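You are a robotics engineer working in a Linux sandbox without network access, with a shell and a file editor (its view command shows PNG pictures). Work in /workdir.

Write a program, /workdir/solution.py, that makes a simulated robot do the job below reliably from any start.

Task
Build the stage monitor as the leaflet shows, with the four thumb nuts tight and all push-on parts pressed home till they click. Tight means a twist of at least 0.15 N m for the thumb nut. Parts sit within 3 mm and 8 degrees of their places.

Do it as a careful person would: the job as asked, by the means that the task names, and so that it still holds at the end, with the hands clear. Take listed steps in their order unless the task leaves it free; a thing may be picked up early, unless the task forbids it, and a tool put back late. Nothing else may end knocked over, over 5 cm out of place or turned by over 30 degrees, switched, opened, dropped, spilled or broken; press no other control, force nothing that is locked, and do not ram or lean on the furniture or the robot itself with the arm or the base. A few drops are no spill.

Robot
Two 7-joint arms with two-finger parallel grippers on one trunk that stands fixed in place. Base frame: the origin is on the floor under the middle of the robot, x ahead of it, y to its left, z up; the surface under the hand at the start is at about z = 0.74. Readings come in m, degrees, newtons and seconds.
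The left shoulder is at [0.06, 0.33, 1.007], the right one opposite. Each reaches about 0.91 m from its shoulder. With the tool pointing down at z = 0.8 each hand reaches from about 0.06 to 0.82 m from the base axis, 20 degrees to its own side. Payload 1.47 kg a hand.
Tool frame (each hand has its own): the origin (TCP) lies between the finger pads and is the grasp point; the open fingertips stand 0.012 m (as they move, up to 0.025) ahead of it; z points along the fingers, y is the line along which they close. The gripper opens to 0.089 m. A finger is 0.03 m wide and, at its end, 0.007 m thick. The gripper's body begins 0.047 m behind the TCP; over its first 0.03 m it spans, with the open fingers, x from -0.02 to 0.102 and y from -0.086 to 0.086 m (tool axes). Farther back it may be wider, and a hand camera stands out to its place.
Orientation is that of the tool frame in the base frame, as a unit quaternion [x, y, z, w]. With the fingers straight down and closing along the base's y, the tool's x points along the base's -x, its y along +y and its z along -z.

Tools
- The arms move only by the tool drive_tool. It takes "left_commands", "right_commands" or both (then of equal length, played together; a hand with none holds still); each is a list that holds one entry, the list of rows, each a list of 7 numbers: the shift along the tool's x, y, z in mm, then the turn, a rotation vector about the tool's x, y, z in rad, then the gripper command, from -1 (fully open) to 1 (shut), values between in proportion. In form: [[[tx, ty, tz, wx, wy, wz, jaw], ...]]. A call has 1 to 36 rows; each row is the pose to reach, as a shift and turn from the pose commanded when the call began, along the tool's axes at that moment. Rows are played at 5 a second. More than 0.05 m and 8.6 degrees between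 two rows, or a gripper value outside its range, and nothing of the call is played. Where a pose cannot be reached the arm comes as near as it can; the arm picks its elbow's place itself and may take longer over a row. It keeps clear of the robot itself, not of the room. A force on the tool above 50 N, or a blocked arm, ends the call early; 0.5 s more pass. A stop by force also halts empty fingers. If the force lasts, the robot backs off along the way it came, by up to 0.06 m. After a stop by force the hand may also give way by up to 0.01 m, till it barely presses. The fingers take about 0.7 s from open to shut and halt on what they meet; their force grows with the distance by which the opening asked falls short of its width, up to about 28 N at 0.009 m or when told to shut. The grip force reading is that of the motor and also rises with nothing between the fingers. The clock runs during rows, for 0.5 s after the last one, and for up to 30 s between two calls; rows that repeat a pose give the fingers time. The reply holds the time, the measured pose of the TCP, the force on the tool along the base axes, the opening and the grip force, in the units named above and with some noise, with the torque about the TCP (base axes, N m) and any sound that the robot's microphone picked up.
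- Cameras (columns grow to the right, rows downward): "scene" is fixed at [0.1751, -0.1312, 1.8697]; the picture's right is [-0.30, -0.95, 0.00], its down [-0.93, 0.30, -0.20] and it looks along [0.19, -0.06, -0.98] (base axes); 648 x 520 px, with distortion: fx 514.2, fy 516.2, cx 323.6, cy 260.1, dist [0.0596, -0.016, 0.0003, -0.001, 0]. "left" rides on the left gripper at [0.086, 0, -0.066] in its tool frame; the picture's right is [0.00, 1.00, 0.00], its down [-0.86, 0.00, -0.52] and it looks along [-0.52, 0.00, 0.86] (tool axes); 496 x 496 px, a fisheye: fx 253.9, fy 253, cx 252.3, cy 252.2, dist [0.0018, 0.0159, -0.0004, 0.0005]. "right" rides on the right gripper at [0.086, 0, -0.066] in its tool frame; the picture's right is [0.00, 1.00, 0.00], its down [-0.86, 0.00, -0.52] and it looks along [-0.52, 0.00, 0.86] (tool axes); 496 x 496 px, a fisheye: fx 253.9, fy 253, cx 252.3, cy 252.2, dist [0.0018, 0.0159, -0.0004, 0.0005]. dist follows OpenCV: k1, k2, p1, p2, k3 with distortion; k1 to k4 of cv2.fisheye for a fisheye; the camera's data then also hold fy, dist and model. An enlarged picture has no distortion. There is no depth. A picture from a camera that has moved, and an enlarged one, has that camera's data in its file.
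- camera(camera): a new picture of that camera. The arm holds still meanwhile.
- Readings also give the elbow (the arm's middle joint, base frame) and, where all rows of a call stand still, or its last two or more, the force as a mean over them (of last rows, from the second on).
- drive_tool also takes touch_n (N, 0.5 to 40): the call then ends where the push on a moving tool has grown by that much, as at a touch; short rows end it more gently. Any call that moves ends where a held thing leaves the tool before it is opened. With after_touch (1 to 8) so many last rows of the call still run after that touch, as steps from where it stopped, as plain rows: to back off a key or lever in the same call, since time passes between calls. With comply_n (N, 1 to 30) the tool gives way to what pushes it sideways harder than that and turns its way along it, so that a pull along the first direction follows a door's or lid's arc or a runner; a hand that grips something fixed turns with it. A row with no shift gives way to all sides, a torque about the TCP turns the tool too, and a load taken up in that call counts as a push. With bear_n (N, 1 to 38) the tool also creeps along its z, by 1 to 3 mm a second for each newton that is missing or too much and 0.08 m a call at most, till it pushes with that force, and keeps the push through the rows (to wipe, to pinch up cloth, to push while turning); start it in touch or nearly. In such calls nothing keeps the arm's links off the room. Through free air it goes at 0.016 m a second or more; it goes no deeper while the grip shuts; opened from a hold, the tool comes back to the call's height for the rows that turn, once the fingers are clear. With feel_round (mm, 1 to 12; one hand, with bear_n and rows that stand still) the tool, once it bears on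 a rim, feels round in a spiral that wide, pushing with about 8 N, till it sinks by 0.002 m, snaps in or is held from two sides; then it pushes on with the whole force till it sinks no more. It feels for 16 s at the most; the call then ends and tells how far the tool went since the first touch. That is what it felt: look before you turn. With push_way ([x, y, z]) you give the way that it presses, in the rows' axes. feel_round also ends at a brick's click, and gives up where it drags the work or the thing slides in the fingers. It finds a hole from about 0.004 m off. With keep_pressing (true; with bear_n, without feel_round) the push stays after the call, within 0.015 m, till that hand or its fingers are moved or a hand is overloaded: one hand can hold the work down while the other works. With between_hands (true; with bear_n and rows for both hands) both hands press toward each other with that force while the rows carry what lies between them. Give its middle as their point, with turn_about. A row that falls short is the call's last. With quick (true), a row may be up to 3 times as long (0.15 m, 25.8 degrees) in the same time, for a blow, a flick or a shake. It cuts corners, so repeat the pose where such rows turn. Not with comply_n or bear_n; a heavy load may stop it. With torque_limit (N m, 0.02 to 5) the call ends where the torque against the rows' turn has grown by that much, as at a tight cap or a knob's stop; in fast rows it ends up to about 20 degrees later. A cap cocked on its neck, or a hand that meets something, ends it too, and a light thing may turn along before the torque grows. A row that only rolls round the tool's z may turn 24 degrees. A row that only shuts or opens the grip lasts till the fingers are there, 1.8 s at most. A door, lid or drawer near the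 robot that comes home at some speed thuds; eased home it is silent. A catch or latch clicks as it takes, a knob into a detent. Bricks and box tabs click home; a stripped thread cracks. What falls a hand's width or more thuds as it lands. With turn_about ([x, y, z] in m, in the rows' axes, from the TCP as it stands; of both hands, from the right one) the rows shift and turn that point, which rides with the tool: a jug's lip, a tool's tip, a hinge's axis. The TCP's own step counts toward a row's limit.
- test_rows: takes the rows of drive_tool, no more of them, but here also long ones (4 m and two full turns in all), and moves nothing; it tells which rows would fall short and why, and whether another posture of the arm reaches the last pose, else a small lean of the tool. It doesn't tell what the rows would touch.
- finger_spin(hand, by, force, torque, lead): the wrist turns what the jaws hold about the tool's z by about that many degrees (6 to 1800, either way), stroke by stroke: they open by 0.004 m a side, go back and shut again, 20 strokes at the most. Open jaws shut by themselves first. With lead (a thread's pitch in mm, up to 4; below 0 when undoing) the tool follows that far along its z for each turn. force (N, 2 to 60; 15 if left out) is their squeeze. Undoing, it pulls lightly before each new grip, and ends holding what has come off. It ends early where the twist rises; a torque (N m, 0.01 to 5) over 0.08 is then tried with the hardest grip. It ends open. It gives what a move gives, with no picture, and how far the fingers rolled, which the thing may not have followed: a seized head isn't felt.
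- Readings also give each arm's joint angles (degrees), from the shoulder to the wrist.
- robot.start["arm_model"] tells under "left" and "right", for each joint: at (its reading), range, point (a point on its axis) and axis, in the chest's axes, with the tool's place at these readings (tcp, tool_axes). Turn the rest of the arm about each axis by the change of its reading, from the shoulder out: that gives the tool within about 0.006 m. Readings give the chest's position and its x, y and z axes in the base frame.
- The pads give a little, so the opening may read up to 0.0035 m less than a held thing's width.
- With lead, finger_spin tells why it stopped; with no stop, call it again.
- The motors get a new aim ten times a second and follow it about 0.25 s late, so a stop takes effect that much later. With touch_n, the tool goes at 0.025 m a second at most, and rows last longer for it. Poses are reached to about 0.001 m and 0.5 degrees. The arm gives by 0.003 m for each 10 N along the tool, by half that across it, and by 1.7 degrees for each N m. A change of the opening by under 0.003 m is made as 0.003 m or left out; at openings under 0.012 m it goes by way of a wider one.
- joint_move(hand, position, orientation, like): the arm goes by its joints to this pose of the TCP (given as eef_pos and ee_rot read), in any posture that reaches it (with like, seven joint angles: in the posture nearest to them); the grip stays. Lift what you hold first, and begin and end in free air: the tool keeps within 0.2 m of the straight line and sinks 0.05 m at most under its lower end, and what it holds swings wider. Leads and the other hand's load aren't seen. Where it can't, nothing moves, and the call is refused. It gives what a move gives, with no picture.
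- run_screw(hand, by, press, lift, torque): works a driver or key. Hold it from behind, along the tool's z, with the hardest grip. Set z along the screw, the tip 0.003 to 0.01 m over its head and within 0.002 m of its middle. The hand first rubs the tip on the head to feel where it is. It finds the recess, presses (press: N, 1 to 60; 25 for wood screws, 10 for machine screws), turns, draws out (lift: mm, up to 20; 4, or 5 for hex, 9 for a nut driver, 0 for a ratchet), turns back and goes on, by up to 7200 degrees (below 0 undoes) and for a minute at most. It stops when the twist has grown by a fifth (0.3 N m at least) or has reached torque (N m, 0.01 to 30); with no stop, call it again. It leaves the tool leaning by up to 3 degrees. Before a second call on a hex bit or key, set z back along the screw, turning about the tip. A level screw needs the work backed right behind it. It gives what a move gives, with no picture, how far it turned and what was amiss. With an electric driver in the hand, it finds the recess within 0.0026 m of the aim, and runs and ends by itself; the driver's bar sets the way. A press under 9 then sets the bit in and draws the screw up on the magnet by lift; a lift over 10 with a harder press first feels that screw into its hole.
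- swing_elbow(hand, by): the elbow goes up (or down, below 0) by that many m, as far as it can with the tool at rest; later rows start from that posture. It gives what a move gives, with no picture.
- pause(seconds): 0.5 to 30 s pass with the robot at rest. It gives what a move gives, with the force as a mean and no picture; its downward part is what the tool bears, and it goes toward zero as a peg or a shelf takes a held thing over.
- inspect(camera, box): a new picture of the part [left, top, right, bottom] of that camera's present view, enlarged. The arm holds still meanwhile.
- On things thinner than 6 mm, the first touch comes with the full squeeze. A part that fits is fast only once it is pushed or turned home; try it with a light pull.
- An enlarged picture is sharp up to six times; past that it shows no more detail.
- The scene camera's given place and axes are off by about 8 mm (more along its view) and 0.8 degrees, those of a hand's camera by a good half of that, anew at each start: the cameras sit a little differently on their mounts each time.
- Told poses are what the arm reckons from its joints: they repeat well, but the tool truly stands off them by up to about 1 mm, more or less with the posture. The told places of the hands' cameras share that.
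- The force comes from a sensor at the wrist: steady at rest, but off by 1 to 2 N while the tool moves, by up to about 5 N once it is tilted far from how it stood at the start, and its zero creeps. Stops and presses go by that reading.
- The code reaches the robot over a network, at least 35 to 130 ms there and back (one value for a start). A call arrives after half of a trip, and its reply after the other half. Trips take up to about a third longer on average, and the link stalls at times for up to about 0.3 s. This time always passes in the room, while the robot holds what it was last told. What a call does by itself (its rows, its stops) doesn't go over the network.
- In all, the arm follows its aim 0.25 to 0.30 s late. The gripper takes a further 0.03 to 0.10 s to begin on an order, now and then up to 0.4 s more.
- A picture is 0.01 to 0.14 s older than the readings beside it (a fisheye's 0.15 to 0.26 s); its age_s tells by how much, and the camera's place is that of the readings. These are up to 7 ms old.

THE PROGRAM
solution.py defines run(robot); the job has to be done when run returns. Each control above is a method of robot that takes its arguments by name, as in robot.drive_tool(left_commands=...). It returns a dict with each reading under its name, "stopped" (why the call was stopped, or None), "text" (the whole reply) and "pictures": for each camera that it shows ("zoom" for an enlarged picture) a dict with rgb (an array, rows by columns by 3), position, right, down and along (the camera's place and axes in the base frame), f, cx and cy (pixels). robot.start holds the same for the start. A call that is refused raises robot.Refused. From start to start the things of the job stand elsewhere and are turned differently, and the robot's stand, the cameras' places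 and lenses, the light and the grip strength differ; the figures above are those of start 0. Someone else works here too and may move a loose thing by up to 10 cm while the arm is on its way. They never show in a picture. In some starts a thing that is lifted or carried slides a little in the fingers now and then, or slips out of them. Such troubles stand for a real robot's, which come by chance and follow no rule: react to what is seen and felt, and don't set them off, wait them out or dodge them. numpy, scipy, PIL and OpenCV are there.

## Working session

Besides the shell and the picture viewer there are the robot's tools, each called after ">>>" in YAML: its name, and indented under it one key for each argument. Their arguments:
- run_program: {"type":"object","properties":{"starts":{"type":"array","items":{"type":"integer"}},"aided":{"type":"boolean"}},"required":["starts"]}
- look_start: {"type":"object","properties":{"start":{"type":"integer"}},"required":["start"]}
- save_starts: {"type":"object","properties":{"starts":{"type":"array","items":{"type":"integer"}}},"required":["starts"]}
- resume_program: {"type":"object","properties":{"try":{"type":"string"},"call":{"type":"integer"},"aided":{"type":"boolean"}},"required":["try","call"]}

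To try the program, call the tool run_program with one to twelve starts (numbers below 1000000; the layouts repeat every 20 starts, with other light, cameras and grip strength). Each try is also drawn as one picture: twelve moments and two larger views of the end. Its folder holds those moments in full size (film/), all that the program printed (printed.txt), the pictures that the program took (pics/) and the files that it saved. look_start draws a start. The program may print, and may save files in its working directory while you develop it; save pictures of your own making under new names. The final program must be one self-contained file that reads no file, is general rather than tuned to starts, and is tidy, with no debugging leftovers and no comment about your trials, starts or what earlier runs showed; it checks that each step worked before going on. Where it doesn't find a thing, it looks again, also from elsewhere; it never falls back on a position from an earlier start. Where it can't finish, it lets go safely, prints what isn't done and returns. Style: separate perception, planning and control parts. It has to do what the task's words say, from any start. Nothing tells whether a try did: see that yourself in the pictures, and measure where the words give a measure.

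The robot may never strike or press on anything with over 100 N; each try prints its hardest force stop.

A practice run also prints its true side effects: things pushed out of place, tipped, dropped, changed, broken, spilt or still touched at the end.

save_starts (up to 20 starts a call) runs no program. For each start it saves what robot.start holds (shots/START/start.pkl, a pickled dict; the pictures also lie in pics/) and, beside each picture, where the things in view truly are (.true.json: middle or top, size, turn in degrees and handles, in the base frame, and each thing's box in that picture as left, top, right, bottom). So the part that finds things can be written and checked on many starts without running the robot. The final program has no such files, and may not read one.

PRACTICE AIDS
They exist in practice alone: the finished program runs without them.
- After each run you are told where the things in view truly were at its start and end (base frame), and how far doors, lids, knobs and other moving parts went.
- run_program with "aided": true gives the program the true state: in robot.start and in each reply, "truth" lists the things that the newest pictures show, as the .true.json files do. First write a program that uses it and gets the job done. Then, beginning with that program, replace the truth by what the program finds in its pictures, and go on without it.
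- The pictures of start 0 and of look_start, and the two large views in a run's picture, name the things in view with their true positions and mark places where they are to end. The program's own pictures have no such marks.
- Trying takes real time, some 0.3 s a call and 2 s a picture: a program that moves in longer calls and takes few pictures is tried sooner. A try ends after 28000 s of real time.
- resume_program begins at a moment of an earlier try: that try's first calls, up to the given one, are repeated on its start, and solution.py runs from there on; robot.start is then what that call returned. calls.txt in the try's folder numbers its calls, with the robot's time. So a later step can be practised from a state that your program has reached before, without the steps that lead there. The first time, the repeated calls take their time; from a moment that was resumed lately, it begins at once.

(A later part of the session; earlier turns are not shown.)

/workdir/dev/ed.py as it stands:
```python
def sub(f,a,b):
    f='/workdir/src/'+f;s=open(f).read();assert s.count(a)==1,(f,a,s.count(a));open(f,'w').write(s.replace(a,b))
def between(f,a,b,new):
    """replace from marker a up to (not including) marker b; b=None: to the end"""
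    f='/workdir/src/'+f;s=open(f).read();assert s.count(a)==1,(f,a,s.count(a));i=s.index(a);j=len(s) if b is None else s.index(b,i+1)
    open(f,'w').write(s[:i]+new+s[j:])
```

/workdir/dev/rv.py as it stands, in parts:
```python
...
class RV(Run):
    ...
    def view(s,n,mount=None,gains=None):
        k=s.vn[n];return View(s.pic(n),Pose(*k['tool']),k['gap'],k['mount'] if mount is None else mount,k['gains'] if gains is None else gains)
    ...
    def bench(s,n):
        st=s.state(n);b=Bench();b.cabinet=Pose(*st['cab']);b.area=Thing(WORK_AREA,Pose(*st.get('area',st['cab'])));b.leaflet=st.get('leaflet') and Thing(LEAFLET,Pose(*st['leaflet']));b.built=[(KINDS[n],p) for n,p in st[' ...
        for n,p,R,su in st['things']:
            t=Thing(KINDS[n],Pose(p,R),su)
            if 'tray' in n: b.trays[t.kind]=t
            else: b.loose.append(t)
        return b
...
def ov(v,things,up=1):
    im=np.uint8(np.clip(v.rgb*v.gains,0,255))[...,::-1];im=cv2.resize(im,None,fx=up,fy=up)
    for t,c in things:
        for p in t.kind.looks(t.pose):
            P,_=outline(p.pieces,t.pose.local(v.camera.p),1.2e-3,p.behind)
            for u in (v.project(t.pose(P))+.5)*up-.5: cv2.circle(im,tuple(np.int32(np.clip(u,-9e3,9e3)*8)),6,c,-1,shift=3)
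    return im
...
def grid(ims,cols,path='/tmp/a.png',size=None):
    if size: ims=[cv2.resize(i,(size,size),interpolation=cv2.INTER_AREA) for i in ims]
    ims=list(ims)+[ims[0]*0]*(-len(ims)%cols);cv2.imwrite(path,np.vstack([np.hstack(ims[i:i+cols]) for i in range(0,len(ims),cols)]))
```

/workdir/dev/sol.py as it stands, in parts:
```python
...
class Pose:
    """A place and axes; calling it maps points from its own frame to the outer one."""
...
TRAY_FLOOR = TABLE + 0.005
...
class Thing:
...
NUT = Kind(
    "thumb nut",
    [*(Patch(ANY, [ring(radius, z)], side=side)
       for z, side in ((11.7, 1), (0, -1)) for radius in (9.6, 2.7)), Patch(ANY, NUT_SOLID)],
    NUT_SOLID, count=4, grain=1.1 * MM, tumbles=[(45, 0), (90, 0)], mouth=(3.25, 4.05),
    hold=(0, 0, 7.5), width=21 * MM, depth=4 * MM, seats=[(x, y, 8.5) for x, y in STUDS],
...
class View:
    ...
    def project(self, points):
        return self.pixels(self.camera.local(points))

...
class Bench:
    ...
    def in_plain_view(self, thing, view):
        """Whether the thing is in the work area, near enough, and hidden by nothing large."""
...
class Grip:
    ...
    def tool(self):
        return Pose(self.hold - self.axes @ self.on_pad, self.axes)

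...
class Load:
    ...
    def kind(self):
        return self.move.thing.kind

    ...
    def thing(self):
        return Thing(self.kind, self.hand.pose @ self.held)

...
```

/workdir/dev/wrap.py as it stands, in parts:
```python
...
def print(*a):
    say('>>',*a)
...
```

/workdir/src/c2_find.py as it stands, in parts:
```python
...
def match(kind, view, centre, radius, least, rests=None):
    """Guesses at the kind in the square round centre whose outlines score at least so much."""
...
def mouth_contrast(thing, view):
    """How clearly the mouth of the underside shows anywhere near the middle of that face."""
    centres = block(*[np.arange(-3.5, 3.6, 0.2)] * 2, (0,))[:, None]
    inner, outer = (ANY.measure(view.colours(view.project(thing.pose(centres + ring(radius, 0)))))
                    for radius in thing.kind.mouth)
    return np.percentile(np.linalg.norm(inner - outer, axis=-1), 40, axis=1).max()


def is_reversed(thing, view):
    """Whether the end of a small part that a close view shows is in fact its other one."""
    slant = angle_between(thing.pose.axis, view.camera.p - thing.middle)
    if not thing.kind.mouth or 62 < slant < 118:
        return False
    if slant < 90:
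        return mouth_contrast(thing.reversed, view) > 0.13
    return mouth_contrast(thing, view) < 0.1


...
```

```bash
cd /workdir && cat > /tmp/e8.py <<'E'
from ed import *
sub('c2_find.py','''    if slant < 90:
        return mouth_contrast(thing.reversed, view) > 0.13
    return mouth_contrast(thing, view) < 0.1
''','''    if slant < 90:
        return mouth_contrast(thing.reversed, view) > 0.21
    return mouth_contrast(thing, view) < 0.17
''')
E
dev/py /tmp/e8.py; dev/build.sh dev/probe.py; grep -a -E "^# study thumb nut \[(5[89]|60)" runs/021_start104/log.txt | cut -c1-140 | head; grep -a -c "^# study" runs/021_start104/log.txt; cat > /tmp/v11.py <<'E'
from rv import *
r=RV('021_start104');P=np.array([.598,-.606,.75])
b=r.bench(700)
print([(t.kind.name,np.round(t.middle,3),round(t.support,2)) for t in b.loose if np.linalg.norm(t.middle-P)<.08])
n0=[m for m,t,k in r.notes if t=='state' and len(k['built'])==5][1];print(n0)
ims=[]
for m in sorted(r.vn):
    if not n0<=m<n0+800: continue
    k=r.log[m][0]
    if k!='camera': continue
    v=r.view(m)
    if not b.in_plain_view(Thing(NUT,Pose(P)),v): continue
    g=[x for x in match(NUT,v,np.r_[P[:2],TRAY_FLOOR],.02,.1,[*NUT.rests,*NUT.tumbles]) if np.linalg.norm((x.middle-P)[:2])<.008]
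    print(m,np.round(v.tool.p,2),[(round(x.support,2),round(x.tilt)) for x in g[:3]])
    u=v.project(P);ims.append(cv2.resize(cv2.getRectSubPix(ov(v,[]),(80,80),(float(u[0]),float(u[1]))),(300,300),interpolation=cv2.INTER_CUBIC))
grid(ims[:10],5)
E
dev/py /tmp/v11.py
```

```text
# study thumb nut [597 -607 750] t89 s0.87 [850, 854, 858] -> thumb nut [592 -599 749] t99 s0.64 2.7s
# study thumb nut [598 -606 750] t90 s0.93 [1641, 1645, 1649] -> thumb nut [595 -606 772] t81 s0.63 3.2s
113
[('port tube', array([ 0.56, -0.56,  0.76]), np.float64(0.79)), ('port tube', array([ 0.54, -0.65,  0.77]), np.float64(0.81)), ('thumb nut', array([ 0.6 , -0.64,  0.75]), np.float64(0.81))]
772
776 [ 0.58 -0.52  0.99] [(np.float32(0.42), 90), (np.float32(0.42), 90), (np.float32(0.42), 90)]
794 [ 0.45 -0.68  0.95] [(np.float32(0.51), 45), (np.float32(0.51), 45), (np.float32(0.51), 0)]
798 [ 0.45 -0.64  0.95] [(np.float32(0.7), 90), (np.float32(0.69), 90), (np.float32(0.52), 45)]
802 [ 0.54 -0.52  0.99] [(np.float32(0.54), 90), (np.float32(0.53), 45), (np.float32(0.53), 0)]
817 [ 0.57 -0.53  0.96] [(np.float32(0.41), 90), (np.float32(0.4), 90), (np.float32(0.4), 90)]
821 [ 0.54 -0.55  0.95] [(np.float32(0.46), 90), (np.float32(0.46), 90), (np.float32(0.43), 0)]
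825 [ 0.54 -0.51  0.96] [(np.float32(0.62), 90), (np.float32(0.61), 90), (np.float32(0.48), 90)]
829 [ 0.45 -0.6   1.05] [(np.float32(0.71), 45), (np.float32(0.64), 90), (np.float32(0.63), 90)]
849 [ 0.62 -0.61  0.96] [(np.float32(0.49), 90), (np.float32(0.49), 90), (np.float32(0.47), 45)]
853 [ 0.59 -0.62  0.95] [(np.float32(0.59), 45), (np.float32(0.52), 90), (np.float32(0.51), 90)]
857 [ 0.59 -0.59  0.96] [(np.float32(0.69), 90), (np.float32(0.69), 90), (np.float32(0.44), 45)]
873 [ 0.4  -0.57  1.  ] [(np.float32(0.54), 90), (np.float32(0.53), 45), (np.float32(0.53), 90)]
892 [ 0.56 -0.39  0.96] [(np.float32(0.44), 45), (np.float32(0.44), 45), (np.float32(0.42), 90)]
896 [ 0.53 -0.4   0.95] [(np.float32(0.56), 90), (np.float32(0.54), 90), (np.float32(0.5), 90)]
956 [ 0.54 -0.72  1.  ] [(np.float32(0.71), 90), (np.float32(0.7), 90), (np.float32(0.52), 45)]
971 [ 0.59 -0.66  0.95] [(np.float32(0.52), 90), (np.float32(0.48), 45), (np.float32(0.46), 45)]
975 [ 0.56 -0.68  0.96] [(np.float32(0.55), 90), (np.float32(0.51), 90), (np.float32(0.47), 90)]
979 [ 0.56 -0.65  0.95] [(np.float32(0.54), 90), (np.float32(0.54), 90), (np.float32(0.34), 45)]
983 [ 0.59 -0.51  0.95] [(np.float32(0.39), 90), (np.float32(0.39), 45), (np.float32(0.39), 90)]
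987 [ 0.56 -0.52  0.95] [(np.float32(0.51), 90), (np.float32(0.51), 90), (np.float32(0.49), 0)]
991 [ 0.56 -0.49  0.96] [(np.float32(0.59), 90), (np.float32(0.57), 90), (np.float32(0.52), 90)]
995 [ 0.58 -0.47  1.  ] [(np.float32(0.42), 45), (np.float32(0.42), 45), (np.float32(0.4), 90)]
1033 [ 0.49 -0.36  1.  ] [(np.float32(0.55), 45), (np.float32(0.53), 0), (np.float32(0.51), 90)]
1061 [ 0.45 -0.65  0.95] [(np.float32(0.56), 0), (np.float32(0.53), 45), (np.float32(0.46), 90)]
1065 [ 0.45 -0.62  0.95] [(np.float32(0.59), 90), (np.float32(0.59), 90), (np.float32(0.58), 45)]
1081 [ 0.42 -0.55  0.96] [(np.float32(0.66), 90), (np.float32(0.66), 90), (np.float32(0.51), 0)]
1106 [ 0.58 -0.46  0.95] [(np.float32(0.47), 90), (np.float32(0.46), 90), (np.float32(0.38), 45)]
1110 [ 0.55 -0.47  0.95] [(np.float32(0.47), 90), (np.float32(0.46), 90), (np.float32(0.4), 45)]
1114 [ 0.55 -0.44  0.95] [(np.float32(0.55), 90), (np.float32(0.52), 90), (np.float32(0.51), 45)]
1122 [ 0.45 -0.69  0.95] [(np.float32(0.51), 90), (np.float32(0.49), 90), (np.float32(0.47), 45)]
1126 [ 0.45 -0.65  0.95] [(np.float32(0.71), 90), (np.float32(0.68), 90), (np.float32(0.5), 45)]
1498 [ 0.45 -0.6   1.05] [(np.float32(0.54), 45), (np.float32(0.51), 0), (np.float32(0.5), 90)]
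1542 [ 0.4  -0.57  1.  ] [(np.float32(0.51), 45), (np.float32(0.49), 90), (np.float32(0.48), 0)]
```

View /tmp/a.png

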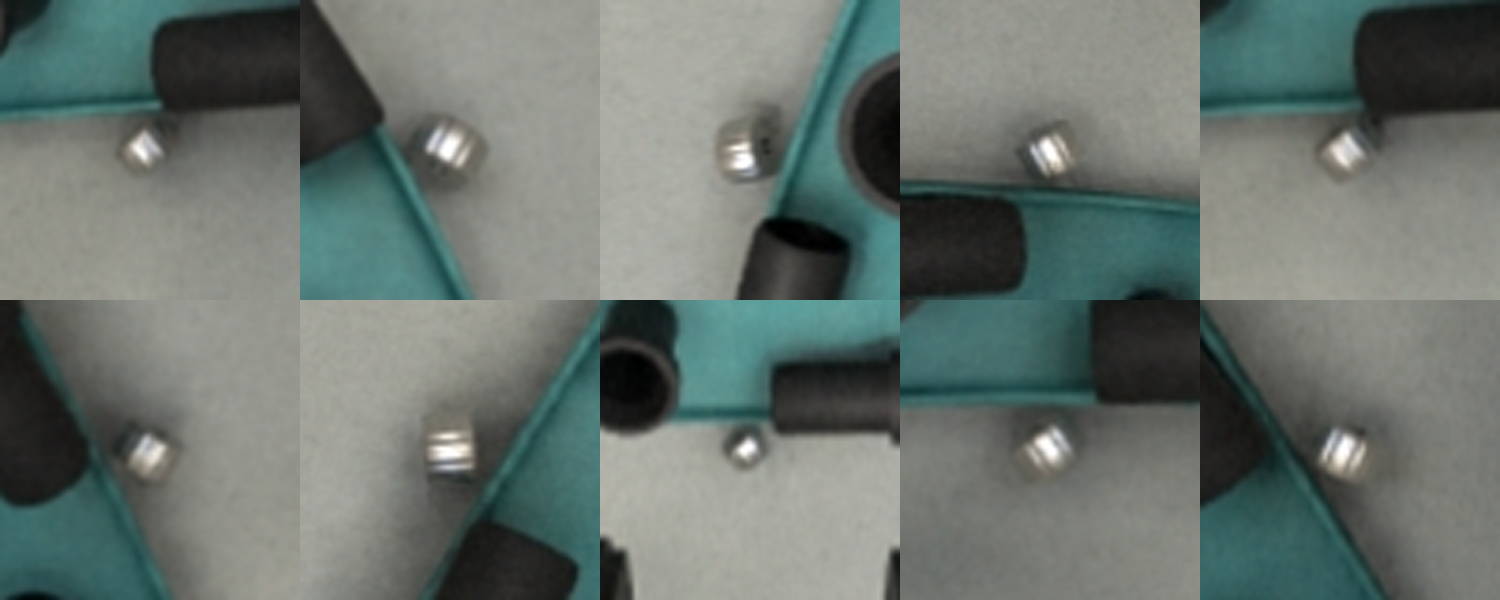

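```bash
cd /workdir; wc -l src/*; cat src/a_geometry.py src/b_things.py src/c1_view.py
```

```text
   112 src/a_geometry.py
   342 src/b_things.py
   201 src/c1_view.py
   188 src/c2_find.py
   220 src/c3_bench.py
    93 src/d1_kin.py
   387 src/d2_plan.py
   196 src/e_hand.py
   155 src/f_scout.py
   342 src/g_job.py
  2236 total
"""Builds the stage monitor of the leaflet with a two-armed robot.

Sections: geometry, the things of the job, perception, planning, control, the job.
Lengths are in metres and angles in degrees unless a name or a factor says otherwise.
"""
import itertools
from contextlib import suppress
from dataclasses import dataclass, replace
from functools import cache, cached_property

import cv2
import numpy as np
from scipy import ndimage
from scipy.spatial import ConvexHull
from scipy.spatial.transform import Rotation

# ======================================================================================
# Geometry
# ======================================================================================

MM = 1e-3
UP = np.array([0.0, 0.0, 1.0])


def unit(vectors):
    vectors = np.asarray(vectors, float)
    return vectors / np.maximum(np.linalg.norm(vectors, axis=-1, keepdims=True), 1e-12)


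def turn(rotvec):
    """Rotation matrix of a rotation vector in radians."""
    return cv2.Rodrigues(np.asarray(rotvec, float))[0]


def turn_z(angle):
    return turn(UP * np.radians(angle))


def turn_onto(a, b):
    """The shortest rotation that takes the direction a to the direction b."""
    axis = np.cross(a, b)
    if np.linalg.norm(axis) < 1e-9:
        axis = np.cross(a, np.roll(a, 1) + [0.3, -0.2, 0.1])
    return turn(unit(axis) * np.radians(angle_between(a, b)))


def angle_between(a, b):
    return np.degrees(np.arccos(np.clip(unit(a) @ unit(b), -1, 1)))


def bearing(vector):
    return np.degrees(np.arctan2(vector[1], vector[0]))


def wrap(angle):
    return (angle + 180) % 360 - 180


def facing(heading, tilt=0.0, roll=0.0):
    """Tool axes with the fingers down and the camera's side toward the heading.

    A positive tilt raises the camera's side; roll leans the tool along its closing line.
    """
    down = turn_z(heading) @ np.diag([1.0, -1.0, -1.0])
    return down @ Rotation.from_euler("yx", [tilt, roll], degrees=True).as_matrix()


class Pose:
    """A place and axes; calling it maps points from its own frame to the outer one."""

    def __init__(self, p=(0, 0, 0), R=np.eye(3)):
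        self.p, self.R = np.array(p, float), np.array(R, float)

    def __call__(self, points):
        return np.asarray(points) @ self.R.T + self.p

    def __matmul__(self, other):
        return Pose(self(other.p), self.R @ other.R)

    def local(self, points):
        return (np.asarray(points) - self.p) @ self.R

    def inverse(self):
        return Pose(-self.p @ self.R, self.R.T)

    def shifted(self, shift):
        return Pose(self.p + shift, self.R)

    def at_height(self, z):
        return Pose([self.p[0], self.p[1], z], self.R)

    def nudged(self, twist):
        """Shifted by twist[:3] and turned by twist[3:], both along its own axes."""
        return self @ Pose(twist[:3], turn(twist[3:6]))

    @property
    def axis(self):
        return self.R[:, 2]

    @property
    def heading(self):
        return bearing(self.R[:, 0])


def line(start, goal, step, swing=8.0):
    """Evenly spaced poses that lead from start to goal."""
    twist = Rotation.from_matrix(start.R.T @ goal.R).as_rotvec()
    count = max(np.linalg.norm(goal.p - start.p) / step, np.degrees(np.linalg.norm(twist)) / swing)
    shares = np.linspace(0, 1, int(count) + 2)[1:]
    return [Pose(start.p + (goal.p - start.p) * s, start.R @ turn(twist * s)) for s in shares]


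# ======================================================================================
# The things of the job
# ======================================================================================

TABLE = 0.74
CABINET_TOP = TABLE + 0.1
TRAY_FLOOR = TABLE + 0.005
WOOD = np.array([195.0, 155.0, 105.0])  # pictures are balanced so that the baffle has this colour


@dataclass(frozen=True)
class Tone:
    """Turns colours into a number that is high on one material; 0.1 is a faint step."""
    measure: object
    least: float = -9.0  # the material never reads lower than this
    signed: bool = True  # if not, there are three numbers, and any change in them counts

    def __neg__(self):
        return Tone(lambda rgb: -self.measure(rgb))


def hue(weights, least):
    """A tone that does not depend on brightness."""
    return Tone(lambda rgb: rgb @ np.float32(weights) / (rgb.sum(-1) + 30), least)


ANY = Tone(lambda rgb: np.log(rgb + 20) / 2, signed=False)
DARK = Tone(lambda rgb: -np.log(rgb.max(-1) + 15) / 2, -2.42)
PALE = Tone(lambda rgb: np.log(rgb.min(-1) + 15) / 2, 2.2)
GLEAM = Tone(lambda rgb: np.maximum(PALE.measure(rgb), 2.33) * 1.5, 3.5)
WOODY = Tone(lambda rgb: (rgb @ np.float32([[1, -0.7], [0, 0], [-0.5, 2.6]])).min(-1) / 120, 0.2)
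BLUE = hue((0, -1.5, 1.5), 0.1)
RED = hue((1.3, -1.6, 0.3), 0.15)
YELLOW = hue((0.5, 1, -1.5), 0.2)
TEAL = hue((-1.6, 0.8, 0.8), 0.08)


# Shapes are convex pieces, each given by its corners; their arguments are in millimetres.
def ring(radius, z, x=0, y=0, count=48):
    a = np.linspace(0, 2 * np.pi, count, endpoint=False)
    return np.c_[x + radius * np.cos(a), y + radius * np.sin(a), np.full(count, z)] * MM


def drum(*profile, x=0, y=0):
    """A body of revolution through (radius, height) pairs."""
    return np.vstack([ring(radius, z, x, y) for radius, z in profile])


def block(xs, ys, zs):
    return np.array(list(itertools.product(xs, ys, zs))) * MM


def rod(start, end, radius):
    circle = ring(radius, 0, count=16) @ turn_onto(UP, np.subtract(end, start)).T
    return np.vstack([circle + np.array(point) * MM for point in (start, end)])


def lugged_plate(*heights):
    """The outline that gasket and woofer share."""
    return np.vstack([ring(radius, z, x, y) for z in heights
                      for x, y, radius in [(0, 0, 58), *((x, y, 9) for x, y in LUGS)]])


def bent_bar(radius, foot):
    bend = [(60 + 12 * np.cos(a), 0, 29 + 12 * np.sin(a)) for a in np.linspace(0, np.pi / 2, 3)]
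    path = [(72, 0, foot), *bend]
    path += [(-x, y, z) for x, y, z in path[::-1]]
    return [rod(start, end, radius) for start, end in zip(path, path[1:])]


@dataclass
class Patch:
    """Convex pieces whose joint outline shows in a tone."""
    tone: Tone
    pieces: list
    behind: list = ()  # pieces that may hide some of that outline
    slack: float = 1.0  # above 1 for a gleam, whose edges shift with the light
    side: int = 0  # 1 if it shows only from above its top, -1 if only from below that

    def shows_to(self, eye):
        return self.side * (eye[2] - self.pieces[0][:, 2].max()) >= 0


@dataclass(eq=False)
class Kind:
    """A kind of thing, in its own frame: the origin under its middle, z up as it is fitted."""
    name: str
    patches: list
    solid: list
    lying: list = ()  # other patches, if it looks different on its side
    count: int = 1
    grain: float = 1.3 * MM  # the pixel size at which it is searched for
    symmetry: float = 0  # the turn about z that leaves it alike; 0 for a round thing
    rests: list = ((0, 0),)  # how it is laid out: (tilt about x, mm that a rack lifts it)
    tumbles: list = ((45, 0), (90, 0), (135, 0), (180, 0))  # how it may lie after a fall
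    circle: tuple = ()  # of a plate: the tone, radius and height in mm of the ring in its middle
    mouth: tuple = ()  # of a small part: radii in mm within and round the hole in its underside
    least_support: float = 0.55  # of its outline, for it to be believed
    hold: tuple = ()  # the point, in mm, on which the pads close
    headings: tuple = (0,)  # of the tool as it holds, beyond those that symmetry gives
    width: float = 0  # of what the pads close on
    depth: float = 4.5 * MM  # how far the fingertips reach past the hold
    seats: list = ()  # in mm: a part's places on the cabinet, or a tray's places for the bars
    entry: float = 0  # how far above its seat it begins to engage
    leeway: float = 0  # how far above its seat it may be let go
    proud: float = MM  # how far above its seat it rests till it is fastened
    press_gap: float = None  # the opening at which the fingertips bear on its top
    side: str = "right"  # of the cabinet, where it is looked for first

    def looks(self, pose):
        return self.lying if self.lying and pose.axis[2] < 0.7 else self.patches

    @cached_property
    def corners(self):
        return np.vstack(self.solid)

    @cached_property
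    def middle(self):
        return (self.corners.min(0) + self.corners.max(0)) / 2

    @cached_property
    def core(self):
        """The middle of its longest piece."""
        return max(self.solid, key=lambda piece: np.ptp(piece, axis=0).max()).mean(0)

    @cached_property
    def size(self):
        return np.linalg.norm(self.corners - self.middle, axis=1).max()

    @property
    def play(self):
        """The most that it stands above its seat once it has gone in."""
        return max(self.leeway, self.proud) + 2.5 * MM

    @cached_property
    def seated(self):
        """The kind as it shows in its seat, without what the baffle hides."""
        floor = (-1, -1, -self.seats[0][2] * MM)
        return replace(self, patches=[
            replace(patch, pieces=[np.maximum(piece, floor) for piece in patch.pieces])
            for patch in self.patches])


@dataclass(eq=False)
class Thing:
    kind: Kind
    pose: Pose
    support: float = 1.0  # the share of its outline that the pictures bear out

    @property
    def middle(self):
        return self.pose(self.kind.middle)

    @property
    def tilt(self):
        return angle_between(self.pose.axis, UP)

    @property
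    def has_tumbled(self):
        return all(abs(self.tilt - tilt) > 20 for tilt, _ in self.kind.rests)

    @property
    def reversed(self):
        """The same thing, taken to lie the other way up."""
        flip = Pose(self.kind.middle, turn((np.pi, 0, 0))) @ Pose(-self.kind.middle)
        return replace(self, pose=self.pose @ flip)

    @property
    def pieces(self):
        return [self.pose(piece) for piece in self.kind.solid]

    @property
    def top(self):
        """The middle of its highest part."""
        corners = self.pose(self.kind.corners)
        return corners[corners[:, 2] > corners[:, 2].max() - 0.5 * MM].mean(0)

    def covers(self, points):
        """Which points lie within its extent as seen from above."""
        local, corners = self.pose.local(points)[..., :2], self.kind.corners[:, :2]
        return ((local > corners.min(0)) & (local < corners.max(0))).all(-1)


LUGS = [(-45, -45), (45, 45), (-45, 45), (45, -45)]
STUDS = [(x, y + 62) for x, y in LUGS]
CORNER_PINS = [(-79, -134), (79, -134), (79, 134), (-79, 134)]
HOLES = [(0, 62, 49), (0, -60, 20.5), (-62, -82, 16.2), (62, -82, 16.2), (-66, -14, 5.2),
         (-72, 39, 4.2), (-72, 85, 4.2), (72, 39, 4.2), (72, 85, 4.2)]

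CABINET = Kind(
    "cabinet", grain=4 * MM, symmetry=360,
    patches=[Patch(WOODY, [block((-95, 95), (-150, 150), (0,))]),
             *(Patch(-WOODY, [ring(r, 0, x, y)]) for x, y, r in HOLES)],
    solid=[block((-95, 95), (-150, 150), (-100, 0)), drum((3, 0), (3, 12.5), y=-124),
           *(drum((2.5, 0), (2.5, 17), x=x, y=y) for x, y in STUDS),
           *(drum((4, 0), (4, 8.5), x=x, y=y) for x, y in CORNER_PINS)])

# The leaflet is a tent card; its origin is the middle of the foot that faces the robot.
LEAFLET = Kind("leaflet", [], [block((x - 3, 270), (-215, 215), (0, 2 * x + 40))
                               for x in range(0, 130, 20)])
# Round the cabinet's first place: the strip of table that is worked on, and the far left corner,
# which the hands keep out of.
WORK_AREA = Kind("work area", [], [block((-240, 360), (-650, 490), (0,))])
KEEP_OUT = np.array([(140, 455, 600), (370, 250, 600), (900, 250, 600), (140, 900, 600)]) * MM


def tray(name, tone, racks, seats=()):
    rims = [*(block((-160, 160), (y * 119, y * 125), (0, 12)) for y in (-1, 1)),
            *(block((x * 154, x * 160), (-125, 125), (0, 12)) for x in (-1, 1))]
    return Kind(name, [Patch(tone, [block((-160, 160), (-125, 125), (0, 11))]),
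                       *(Patch(-tone, [rack]) for rack in racks)],
                [block((-160, 160), (-125, 125), (0, 5)), *rims, *racks],
                grain=4 * MM, symmetry=360, seats=seats)


TRAYS = {
    "right": tray("teal tray", TEAL, [block((15, 45), (-100, -70), (5, 24))]),
    "left": tray("yellow tray", YELLOW,
                 [*(block((x - 11, x + 11), (-107, -37), (5, 19)) for x in (-27, 117)),
                  *(block((x - 4, x + 4), (-22, 114), (5, 13)) for x in (-104, -49))],
                 seats=[(45, -50.3, 8), (45, -92.3, 8)])}

TUBE_SOLID = [drum((15, 0), (16, 3), (16, 49)), drum((21, 48.5), (21, 58.5))]
TUBE = Kind(
    "port tube", [Patch(DARK, TUBE_SOLID)], TUBE_SOLID, count=2, grain=2.5 * MM,
    rests=[(0, 0), (84, 0), (180, 0)], tumbles=[(60, 0), (110, 0)], least_support=0.5,
    hold=(0, 0, 53.5), width=42 * MM, seats=[(-62, -82, -48.5), (62, -82, -48.5)],
    entry=48.5 * MM, leeway=23 * MM, press_gap=34 * MM)

GASKET = Kind(
    "gasket",
    [Patch(RED, [lugged_plate(0, 5)]), Patch(-RED, [ring(48, 5)]),
     *(Patch(ANY, [ring(3.3, 5, x, y)]) for x, y in LUGS)],
    [lugged_plate(0, 5)], grain=2.5 * MM, symmetry=90, rests=[(0, 0), (0, 8)],
    tumbles=[], circle=(RED, 48, 5), least_support=0.45,
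    hold=(0, 51.5, 2.5), headings=(0, 180), width=11 * MM, depth=3.5 * MM,
    seats=[(0, 62, 0)], entry=17 * MM, leeway=3 * MM, side="left")

WOOFER_PLUG = drum((11, 45), (11, 64), (8, 71), (2, 74))
WOOFER = Kind(
    "woofer",
    [Patch(DARK, [lugged_plate(47, 50)]), Patch(YELLOW, [ring(38.2, 49.7)], [WOOFER_PLUG]),
     *(Patch(ANY, [ring(3.3, 50, x, y)], [WOOFER_PLUG]) for x, y in LUGS)],
    [lugged_plate(46, 50), drum((30, 0), (46, 46)), WOOFER_PLUG], grain=2.5 * MM, symmetry=90,
    tumbles=[], circle=(YELLOW, 38.2, 49.7), least_support=0.45,
    hold=(0, 0, 58), headings=range(0, 90, 15), width=22 * MM, depth=6 * MM,
    seats=[(0, 62, -41)], entry=41 * MM, leeway=2 * MM, side="left")

NUT_SOLID = [drum((10, 0), (10, 10.8), (9.5, 11.7))]
NUT = Kind(
    "thumb nut",
    [*(Patch(ANY, [ring(radius, z)], side=side)
       for z, side in ((11.7, 1), (0, -1)) for radius in (9.6, 2.7)), Patch(ANY, NUT_SOLID)],
    NUT_SOLID, count=4, grain=1.1 * MM, tumbles=[(45, 0), (90, 0)], mouth=(3.25, 4.05),
    hold=(0, 0, 7.5), width=21 * MM, depth=4 * MM, seats=[(x, y, 8.5) for x, y in STUDS],
    entry=8.5 * MM, leeway=4.5 * MM, proud=4.4 * MM, press_gap=0)

TWEETER_BODY = drum((18.5, 0), (18.5, 17.5))
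TWEETER_FLANGE = drum((25, 17.5), (25, 28), (23.7, 29.7))
TWEETER = Kind(
    "tweeter",
    [Patch(ANY, [ring(23.7, 29.7)], side=1),
     Patch(DARK, [drum((12, 29.7), (10.4, 32.2), (6, 35), (0.5, 36))], side=1),
     Patch(DARK, [TWEETER_BODY], [TWEETER_FLANGE * (1.04, 1.04, 1)], side=1),
     Patch(DARK, [TWEETER_BODY], side=-1), Patch(ANY, [TWEETER_FLANGE], [TWEETER_BODY], side=-1)],
    [TWEETER_BODY, TWEETER_FLANGE], grain=1.8 * MM,
    tumbles=[(35, 0), (70, 0), (100, 0), (135, 0), (170, 0)],
    hold=(0, 0, 24), width=50 * MM, depth=5 * MM, seats=[(0, -60, -19)], entry=19 * MM,
    leeway=8 * MM)

HORN_SOLID = [drum((28.8, 0), (29, 24.2))]
HORN = Kind(
    "horn", [Patch(BLUE, HORN_SOLID)], HORN_SOLID, grain=2 * MM, hold=(0, 0, 16),
    width=58 * MM, depth=7 * MM, seats=[(0, -60, 0)], entry=16 * MM, leeway=6 * MM,
    proud=2 * MM, press_gap=47 * MM)

BAR_SOLID = [*bent_bar(5, 13), *(drum((2, 0), (4, 4), (4, 11), x=x) for x in (-72, 72)),
             *(drum((7, 11), (7, 13), x=x) for x in (-72, 72))]
BAR = Kind(
    "guard bar",
    [Patch(ANY, BAR_SOLID[3:4], BAR_SOLID[2:5:2]),
     Patch(ANY, [*BAR_SOLID[:3], BAR_SOLID[10]], BAR_SOLID[3:4]),
     Patch(ANY, [*BAR_SOLID[4:7], BAR_SOLID[9]], BAR_SOLID[3:4])],
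    BAR_SOLID, count=2, grain=2 * MM, symmetry=180,
    lying=[Patch(GLEAM, bent_bar(2.7, 3), slack=2), Patch(ANY, BAR_SOLID[7:], BAR_SOLID[:7], 1.3)],
    rests=[(94, 0), (110, 0)], tumbles=[(70, 0), (130, 0)], least_support=0.5,
    hold=(30, 0, 41), headings=(0, 180), width=10 * MM, depth=7 * MM,
    seats=[(0, 39, -11), (0, 85, -11)], entry=11 * MM, leeway=6 * MM, proud=1.5 * MM,
    press_gap=0, side="left")

FUSE_CAP, FUSE_STEM = drum((8.5, 18.2), (8.5, 32)), drum((3, 0), (5, 3), (5, 18.2))
FUSE = Kind(
    "fuse", [Patch(RED, [FUSE_CAP]), Patch(ANY, [FUSE_STEM], [drum((9.5, 17.2), (9.5, 32))])],
    [FUSE_CAP, FUSE_STEM], rests=[(0, 1), (88, 0)], tumbles=[(60, 0), (110, 0), (180, 0)],
    least_support=0.62, hold=(0, 0, 25), width=17 * MM, seats=[(-66, -14, -18)],
    entry=18 * MM, leeway=9 * MM, proud=6.5 * MM, press_gap=0)

KNOB_SOLID = [drum((11.5, 0), (11.5, 16.3))]
KNOB = Kind(
    "level knob",
    [Patch(PALE, [ring(11.4, 16.3)], side=1), Patch(ANY, KNOB_SOLID),
     *(Patch(ANY, [ring(radius, 0)], side=-1) for radius in (11.4, 3.3))], KNOB_SOLID, mouth=(2.5, 4.5),
    hold=(0, 0, 10), width=23 * MM, depth=5 * MM, seats=[(0, -124, 2)],
    entry=10.5 * MM, leeway=4 * MM, proud=1.5 * MM, press_gap=0)

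BUMPER_SOLID = [drum((11.1, 0), (11, 8.5), (10.7, 13.3), (4, 16))]
BUMPER = Kind(
    "bumper", [Patch(DARK, BUMPER_SOLID)], BUMPER_SOLID, count=4, mouth=(3.2, 5.8),
    least_support=0.62, hold=(0, 0, 8), width=22 * MM, seats=[(x, y, 0) for x, y in CORNER_PINS],
    entry=8.5 * MM, leeway=2.5 * MM, press_gap=0)

LEAFLET_ORDER = [TUBE, GASKET, WOOFER, NUT, TWEETER, HORN, BAR, FUSE, KNOB, BUMPER]
SEARCH_ORDER = [WOOFER, GASKET, BAR, HORN, TUBE, TWEETER, FUSE, NUT, KNOB, BUMPER]

FULL_GAP = 0.0889
LENS = np.array([0.086, 0, -0.066])  # in the tool's frame, as are the pieces below
HAND_BODY = [
    np.vstack([block((-22, 27), (-54, 54), (-45,)), block((-40, 40), (-50, 50), (-150,))]),
    drum((42, -150), (42, -185)), drum((42, -185), (60, -215), (60, -290)),
    block((-61, -30), (-22, 22), (-79, -122)),
    np.vstack([block((68, 108), (-19, 19), (-80,)), block((92,), (-19, 19), (-62, -102)),
               block((35,), (-8, 8), (-112, -130))])]


def fingertip(gap):
    """How far the fingertips stand ahead of the TCP; they swing on 55 mm links."""
    return np.sqrt(0.055 ** 2 - (gap / 2 - 0.009) ** 2) - 0.03


def finger_pieces(gap):
    """Convex pieces that cover both fingers."""
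    y, z = gap / 2 / MM, fingertip(gap) / MM
    pad = block((-15, 15), (y, y + 7), (z, z - 42))
    backing = block((-9, 9), (y, y + 14), (z - 8, z - 42))
    inner_link = np.vstack([block((-16, 16), (y + 2, y + 16), (z - 40,)),
                            block((-16, 16), (10, 28), (-60,))])
    outer_link = np.vstack([block((-8, 8), (y + 6, y + 18), (z - 42,)),
                            block((-8, 8), (40, 54 + 0.75 * y), (z - 66, z - 82))])
    return [piece * (1, side, 1) for piece in (pad, backing, inner_link, outer_link)
            for side in (1, -1)]


# ======================================================================================
# Perception
# ======================================================================================

class View:
    """One picture of a hand's camera, with the lens and the fingers that show in it."""

    def __init__(self, picture, tool, gap, mount, gains):
        axes = np.transpose([picture["right"], picture["down"], picture["along"]])
        told = Pose(picture["position"], Rotation.from_matrix(axes).as_matrix())
        self.tool, self.camera = tool, told.nudged(mount)
        self.gap, self.gains, self.rgb = gap, np.float32(gains), picture["rgb"]
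        self.focal = np.array([picture["f"], picture.get("fy", picture["f"])])
        self.centre = np.array([picture["cx"], picture["cy"]])
        self.fisheye = picture["dist"] if picture.get("model") == "fisheye" else None

    def pixels(self, points):
        """Where points given in the camera's frame appear."""
        if self.fisheye is None:
            return points[..., :2] / np.maximum(points[..., 2:], 1e-6) * self.focal + self.centre
        radius = np.maximum(np.hypot(points[..., 0], points[..., 1]), 1e-9)
        angle = np.arctan2(radius, points[..., 2])
        bent = angle * np.polyval([*self.fisheye[::-1], 1], angle ** 2)
        return points[..., :2] * (bent / radius)[..., None] * self.focal + self.centre

    def project(self, points):
        return self.pixels(self.camera.local(points))

    def colours(self, pixels):
        """Balanced colours at a 2-D array of pixels."""
        return cv2.remap(self.rgb, np.float32(pixels), None, cv2.INTER_LINEAR) * self.gains

    def frames(self, pixels):
        """Which pixels lie in the picture."""
        inside = ((pixels > 1) & (pixels < np.array(self.rgb.shape[1::-1]) - 2)).all(-1)
        if self.fisheye is not None:
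            inside &= np.linalg.norm((pixels - self.centre) / self.focal, axis=-1) < 1.05
        return inside

    def unhidden(self, points, margin=1.5 * MM):
        """Which points, given in the camera's frame, are clear of the hand itself."""
        to_camera = self.camera.inverse() @ self.tool
        flat = points[..., :2] / np.maximum(points[..., 2:], 1e-6)
        clear = flat[..., 1] < 0.7
        for piece in map(to_camera, finger_pieces(self.gap)):
            clear &= beyond_hull(piece[:, :2] / piece[:, 2:], flat) > margin / 0.11
        return clear


def beyond_hull(corners, points):
    """About how far 2-D points lie outside the convex hull of corners; below 0 within it."""
    hull = corners[cv2.convexHull(np.float32(corners), returnPoints=False)[:, 0]]
    normals = unit(np.roll(hull, -1, 0) - hull) @ [[0, -1], [1, 0]]
    return (points @ normals.T - (hull * normals).sum(1)).max(-1)


def outline(pieces, eye, spacing, behind=()):
    """Points on the silhouette of convex pieces, and the outward direction at each."""
    middle = np.vstack(pieces).mean(0)
    sight = Pose(eye, turn_onto(UP, unit(middle - eye)))
    step = spacing / np.linalg.norm(middle - eye)

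    def flatten(points):
        local = sight.local(points)
        return local[:, :2] / np.maximum(local[:, 2:], 1e-3)

    flats, found = [flatten(piece) for piece in (*pieces, *behind)], []
    for piece, flat in zip(pieces, flats):
        order = cv2.convexHull(np.float32(flat), returnPoints=False)[:, 0]
        order = np.r_[order, order[0]]
        sides = np.diff(flat[order], axis=0)
        run = np.r_[0, np.cumsum(np.linalg.norm(sides, axis=1))]
        count = int(np.clip(run[-1] / step, 16, 120))
        at = (np.arange(count) + 0.5) * run[-1] / count
        points = np.transpose([np.interp(at, run, column) for column in piece[order].T])
        side = np.searchsorted(run, at) - 1
        normals = unit(sides[side]) @ [[0, -1], [1, 0]]
        outside = flatten(points) + normals * step * 0.4
        keep = np.ones(count, bool)
        for other in flats:
            if other is not flat:
                keep &= beyond_hull(other, outside) > 0
        outward = unit(np.cross(points - eye, np.diff(piece[order], axis=0)[side]))
        outward *= np.sign((outward * (normals @ sight.R.T[:2])).sum(1))[:, None]
        found.append(np.c_[points, outward][keep])
    found = np.vstack(found)
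    return found[:, :3], found[:, 3:]


class Edges:
    """The edges that a view shows near the outlines of patches that stand at a given pose."""

    def __init__(self, view, patches, seen, reach):
        self.view = view
        found = [self.search(patch, seen, reach) for patch in patches
                 if patch.shows_to(seen.inverse().p)]
        self.points, self.normals, self.levels, self.found = map(np.concatenate, zip(*found))
        self.weights = np.concatenate([np.full(len(f[0]), 1 / (len(f[0]) + 30)) for f in found])

    def search(self, patch, seen, reach):
        view = self.view
        points, outward = outline(patch.pieces, seen.inverse().p, 1.2 * MM, patch.behind)
        here, outward = seen(points), outward @ seen.R.T
        pixels = view.pixels(here)
        across = (view.pixels(here + outward * 1e-4) - pixels) / 1e-4
        keep = view.frames(pixels) & view.unhidden(here)
        points, pixels, across = points[keep], pixels[keep], across[keep]
        if not len(points):
            return points, pixels, np.zeros(0), np.zeros(0, bool)
        along = view.pixels(here[keep] + np.cross(unit(here), outward)[keep] * 1e-4) - pixels
        normals = unit(along) @ [[0, -1], [1, 0]]
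        normals /= (normals * across).sum(1)[:, None]
        pixel = 1 / np.median(np.linalg.norm(across, axis=1))
        step = max(0.6 * pixel, reach / 16)
        reach = max(reach, 2.5 * pixel, 1.2 * MM * patch.slack)
        offsets = np.arange(-reach - 3 * step, reach + 3.5 * step, step)
        probes = pixels[:, None] + offsets[:, None] * across[:, None]
        rgb = sum(view.colours(probes + k * unit(along)[:, None]) for k in (-1.5, 0, 1.5)) / 3
        rgb = ndimage.gaussian_filter1d(rgb, 1.3, axis=1, mode="nearest")
        drop = -np.gradient(patch.tone.measure(rgb), axis=1) * 4
        if not patch.tone.signed:
            drop = np.linalg.norm(drop, axis=-1)
        inner = drop[:, 1:-1]
        peaks = (inner >= drop[:, :-2]) & (inner > drop[:, 2:]) & (inner > 0.06)
        peaks &= view.frames(probes[:, 1:-1])
        merit = peaks * inner / (1 + (offsets[1:-1] / reach) ** 2 * 2)
        best, rows = merit.argmax(1) + 1, np.arange(len(points))
        before, top, after = (drop[rows, best + k] for k in (-1, 0, 1))
        shift = 0.5 * (before - after) / np.minimum(before - 2 * top + after, -1e-9)
        levels = (pixels * normals).sum(1) + offsets[best] + np.clip(shift, -1, 1) * step
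        return points, normals / patch.slack, levels / patch.slack, peaks.any(1)

    def misses(self, seen):
        """How far each outline point lies outside its edge; a miss of 1 m where it has none."""
        pixels = self.view.pixels(seen(self.points))
        return np.where(self.found, (pixels * self.normals).sum(1) - self.levels, 1.0)

    def support(self, seen):
        """The share of the visible outline that lies on an edge; small patches count more."""
        tolerance = 0.7 * np.maximum(np.linalg.norm(seen(self.points), axis=1) / self.view.focal[0], MM)
        return (abs(self.misses(seen)) < tolerance) @ self.weights / max(self.weights.sum(), 0.3)


def fit_outlines(patches, views, place, spread, reach):
    """Finds the x for which place(view, x), a pose in the camera's frame, fits all views.

    spread holds how far each entry of x may be from 0. Gives x and, for each view, the
    share of the visible outline that lies on an edge.
    """
    spread = np.array(spread, float)
    x, moves = np.zeros(len(spread)), np.diag(spread)[spread > 0]
    reaches = [reach]
    while reaches[-1] > 1.3 * MM or len(reaches) < 3:
        reaches.append(max(reaches[-1] * 0.6, 1.2 * MM))
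    for reach in reaches:
        edges = [Edges(view, patches, place(view, x), reach) for view in views]

        def misses(x):
            return np.concatenate([e.misses(place(e.view, x)) for e in edges])

        miss = misses(x)
        J = np.transpose([(misses(x + move * 1e-3) - miss) * 1e3 for move in moves])
        so_far, step = x[spread > 0] / spread[spread > 0], np.zeros(len(moves))
        for scale in reach * np.array([1, 0.5, 0.3, 0.2, 0.2]):
            weights = (miss < 0.5) / (1 + ((miss + J @ step) / scale) ** 2) ** 2 / (5 * scale) ** 2
            step = -np.linalg.solve(J.T * weights @ J + np.eye(len(moves)),
                                    J.T * weights @ miss + so_far)
        x = x + step @ moves
    return x, np.array([e.support(place(e.view, x)) for e in edges])


def adjust(thing, views, pivot, spread, reach):
    """The thing fitted to the views; spread is in mm and degrees, along and about the pivot's axes."""
    offset = pivot.inverse() @ thing.pose
    x, support = fit_outlines(thing.kind.looks(thing.pose), views,
                              lambda view, x: view.camera.inverse() @ pivot.nudged(x) @ offset,
                              np.r_[np.array(spread[:3]) * MM, np.radians(spread[3:])], reach)
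    return Thing(thing.kind, pivot.nudged(x) @ offset, min(support.mean(), support[-1]))


def best(things):
    return max(things, key=lambda thing: thing.support)


def calibrate(views, cabinet, spread):
    """The camera's offset on its mount, and the cabinet's pose, from views at several headings."""
    def place(view, x):
        return view.camera.nudged(x[:6]).inverse() @ cabinet.nudged(x[6:])

    spreads = [0.01] * 3 + [0.02] * 3 + [spread, spread, 0, 0, 0, spread * 10]
    x, support = fit_outlines(CABINET.patches, views, place, spreads, 14 * MM)
    return x[:6], cabinet.nudged(x[6:]), support


def colour_gains(view, cabinet):
    """Channel gains that give the baffle its usual colour."""
    points = cabinet(block(np.arange(-85, 86, 5), np.arange(-40, 6, 5), (0,)))
    pixels = view.project(points[view.unhidden(view.camera.local(points), 0.005)])
    return np.float32(view.gains * WOOD / np.median(view.colours(pixels[None])[0], axis=0))
```

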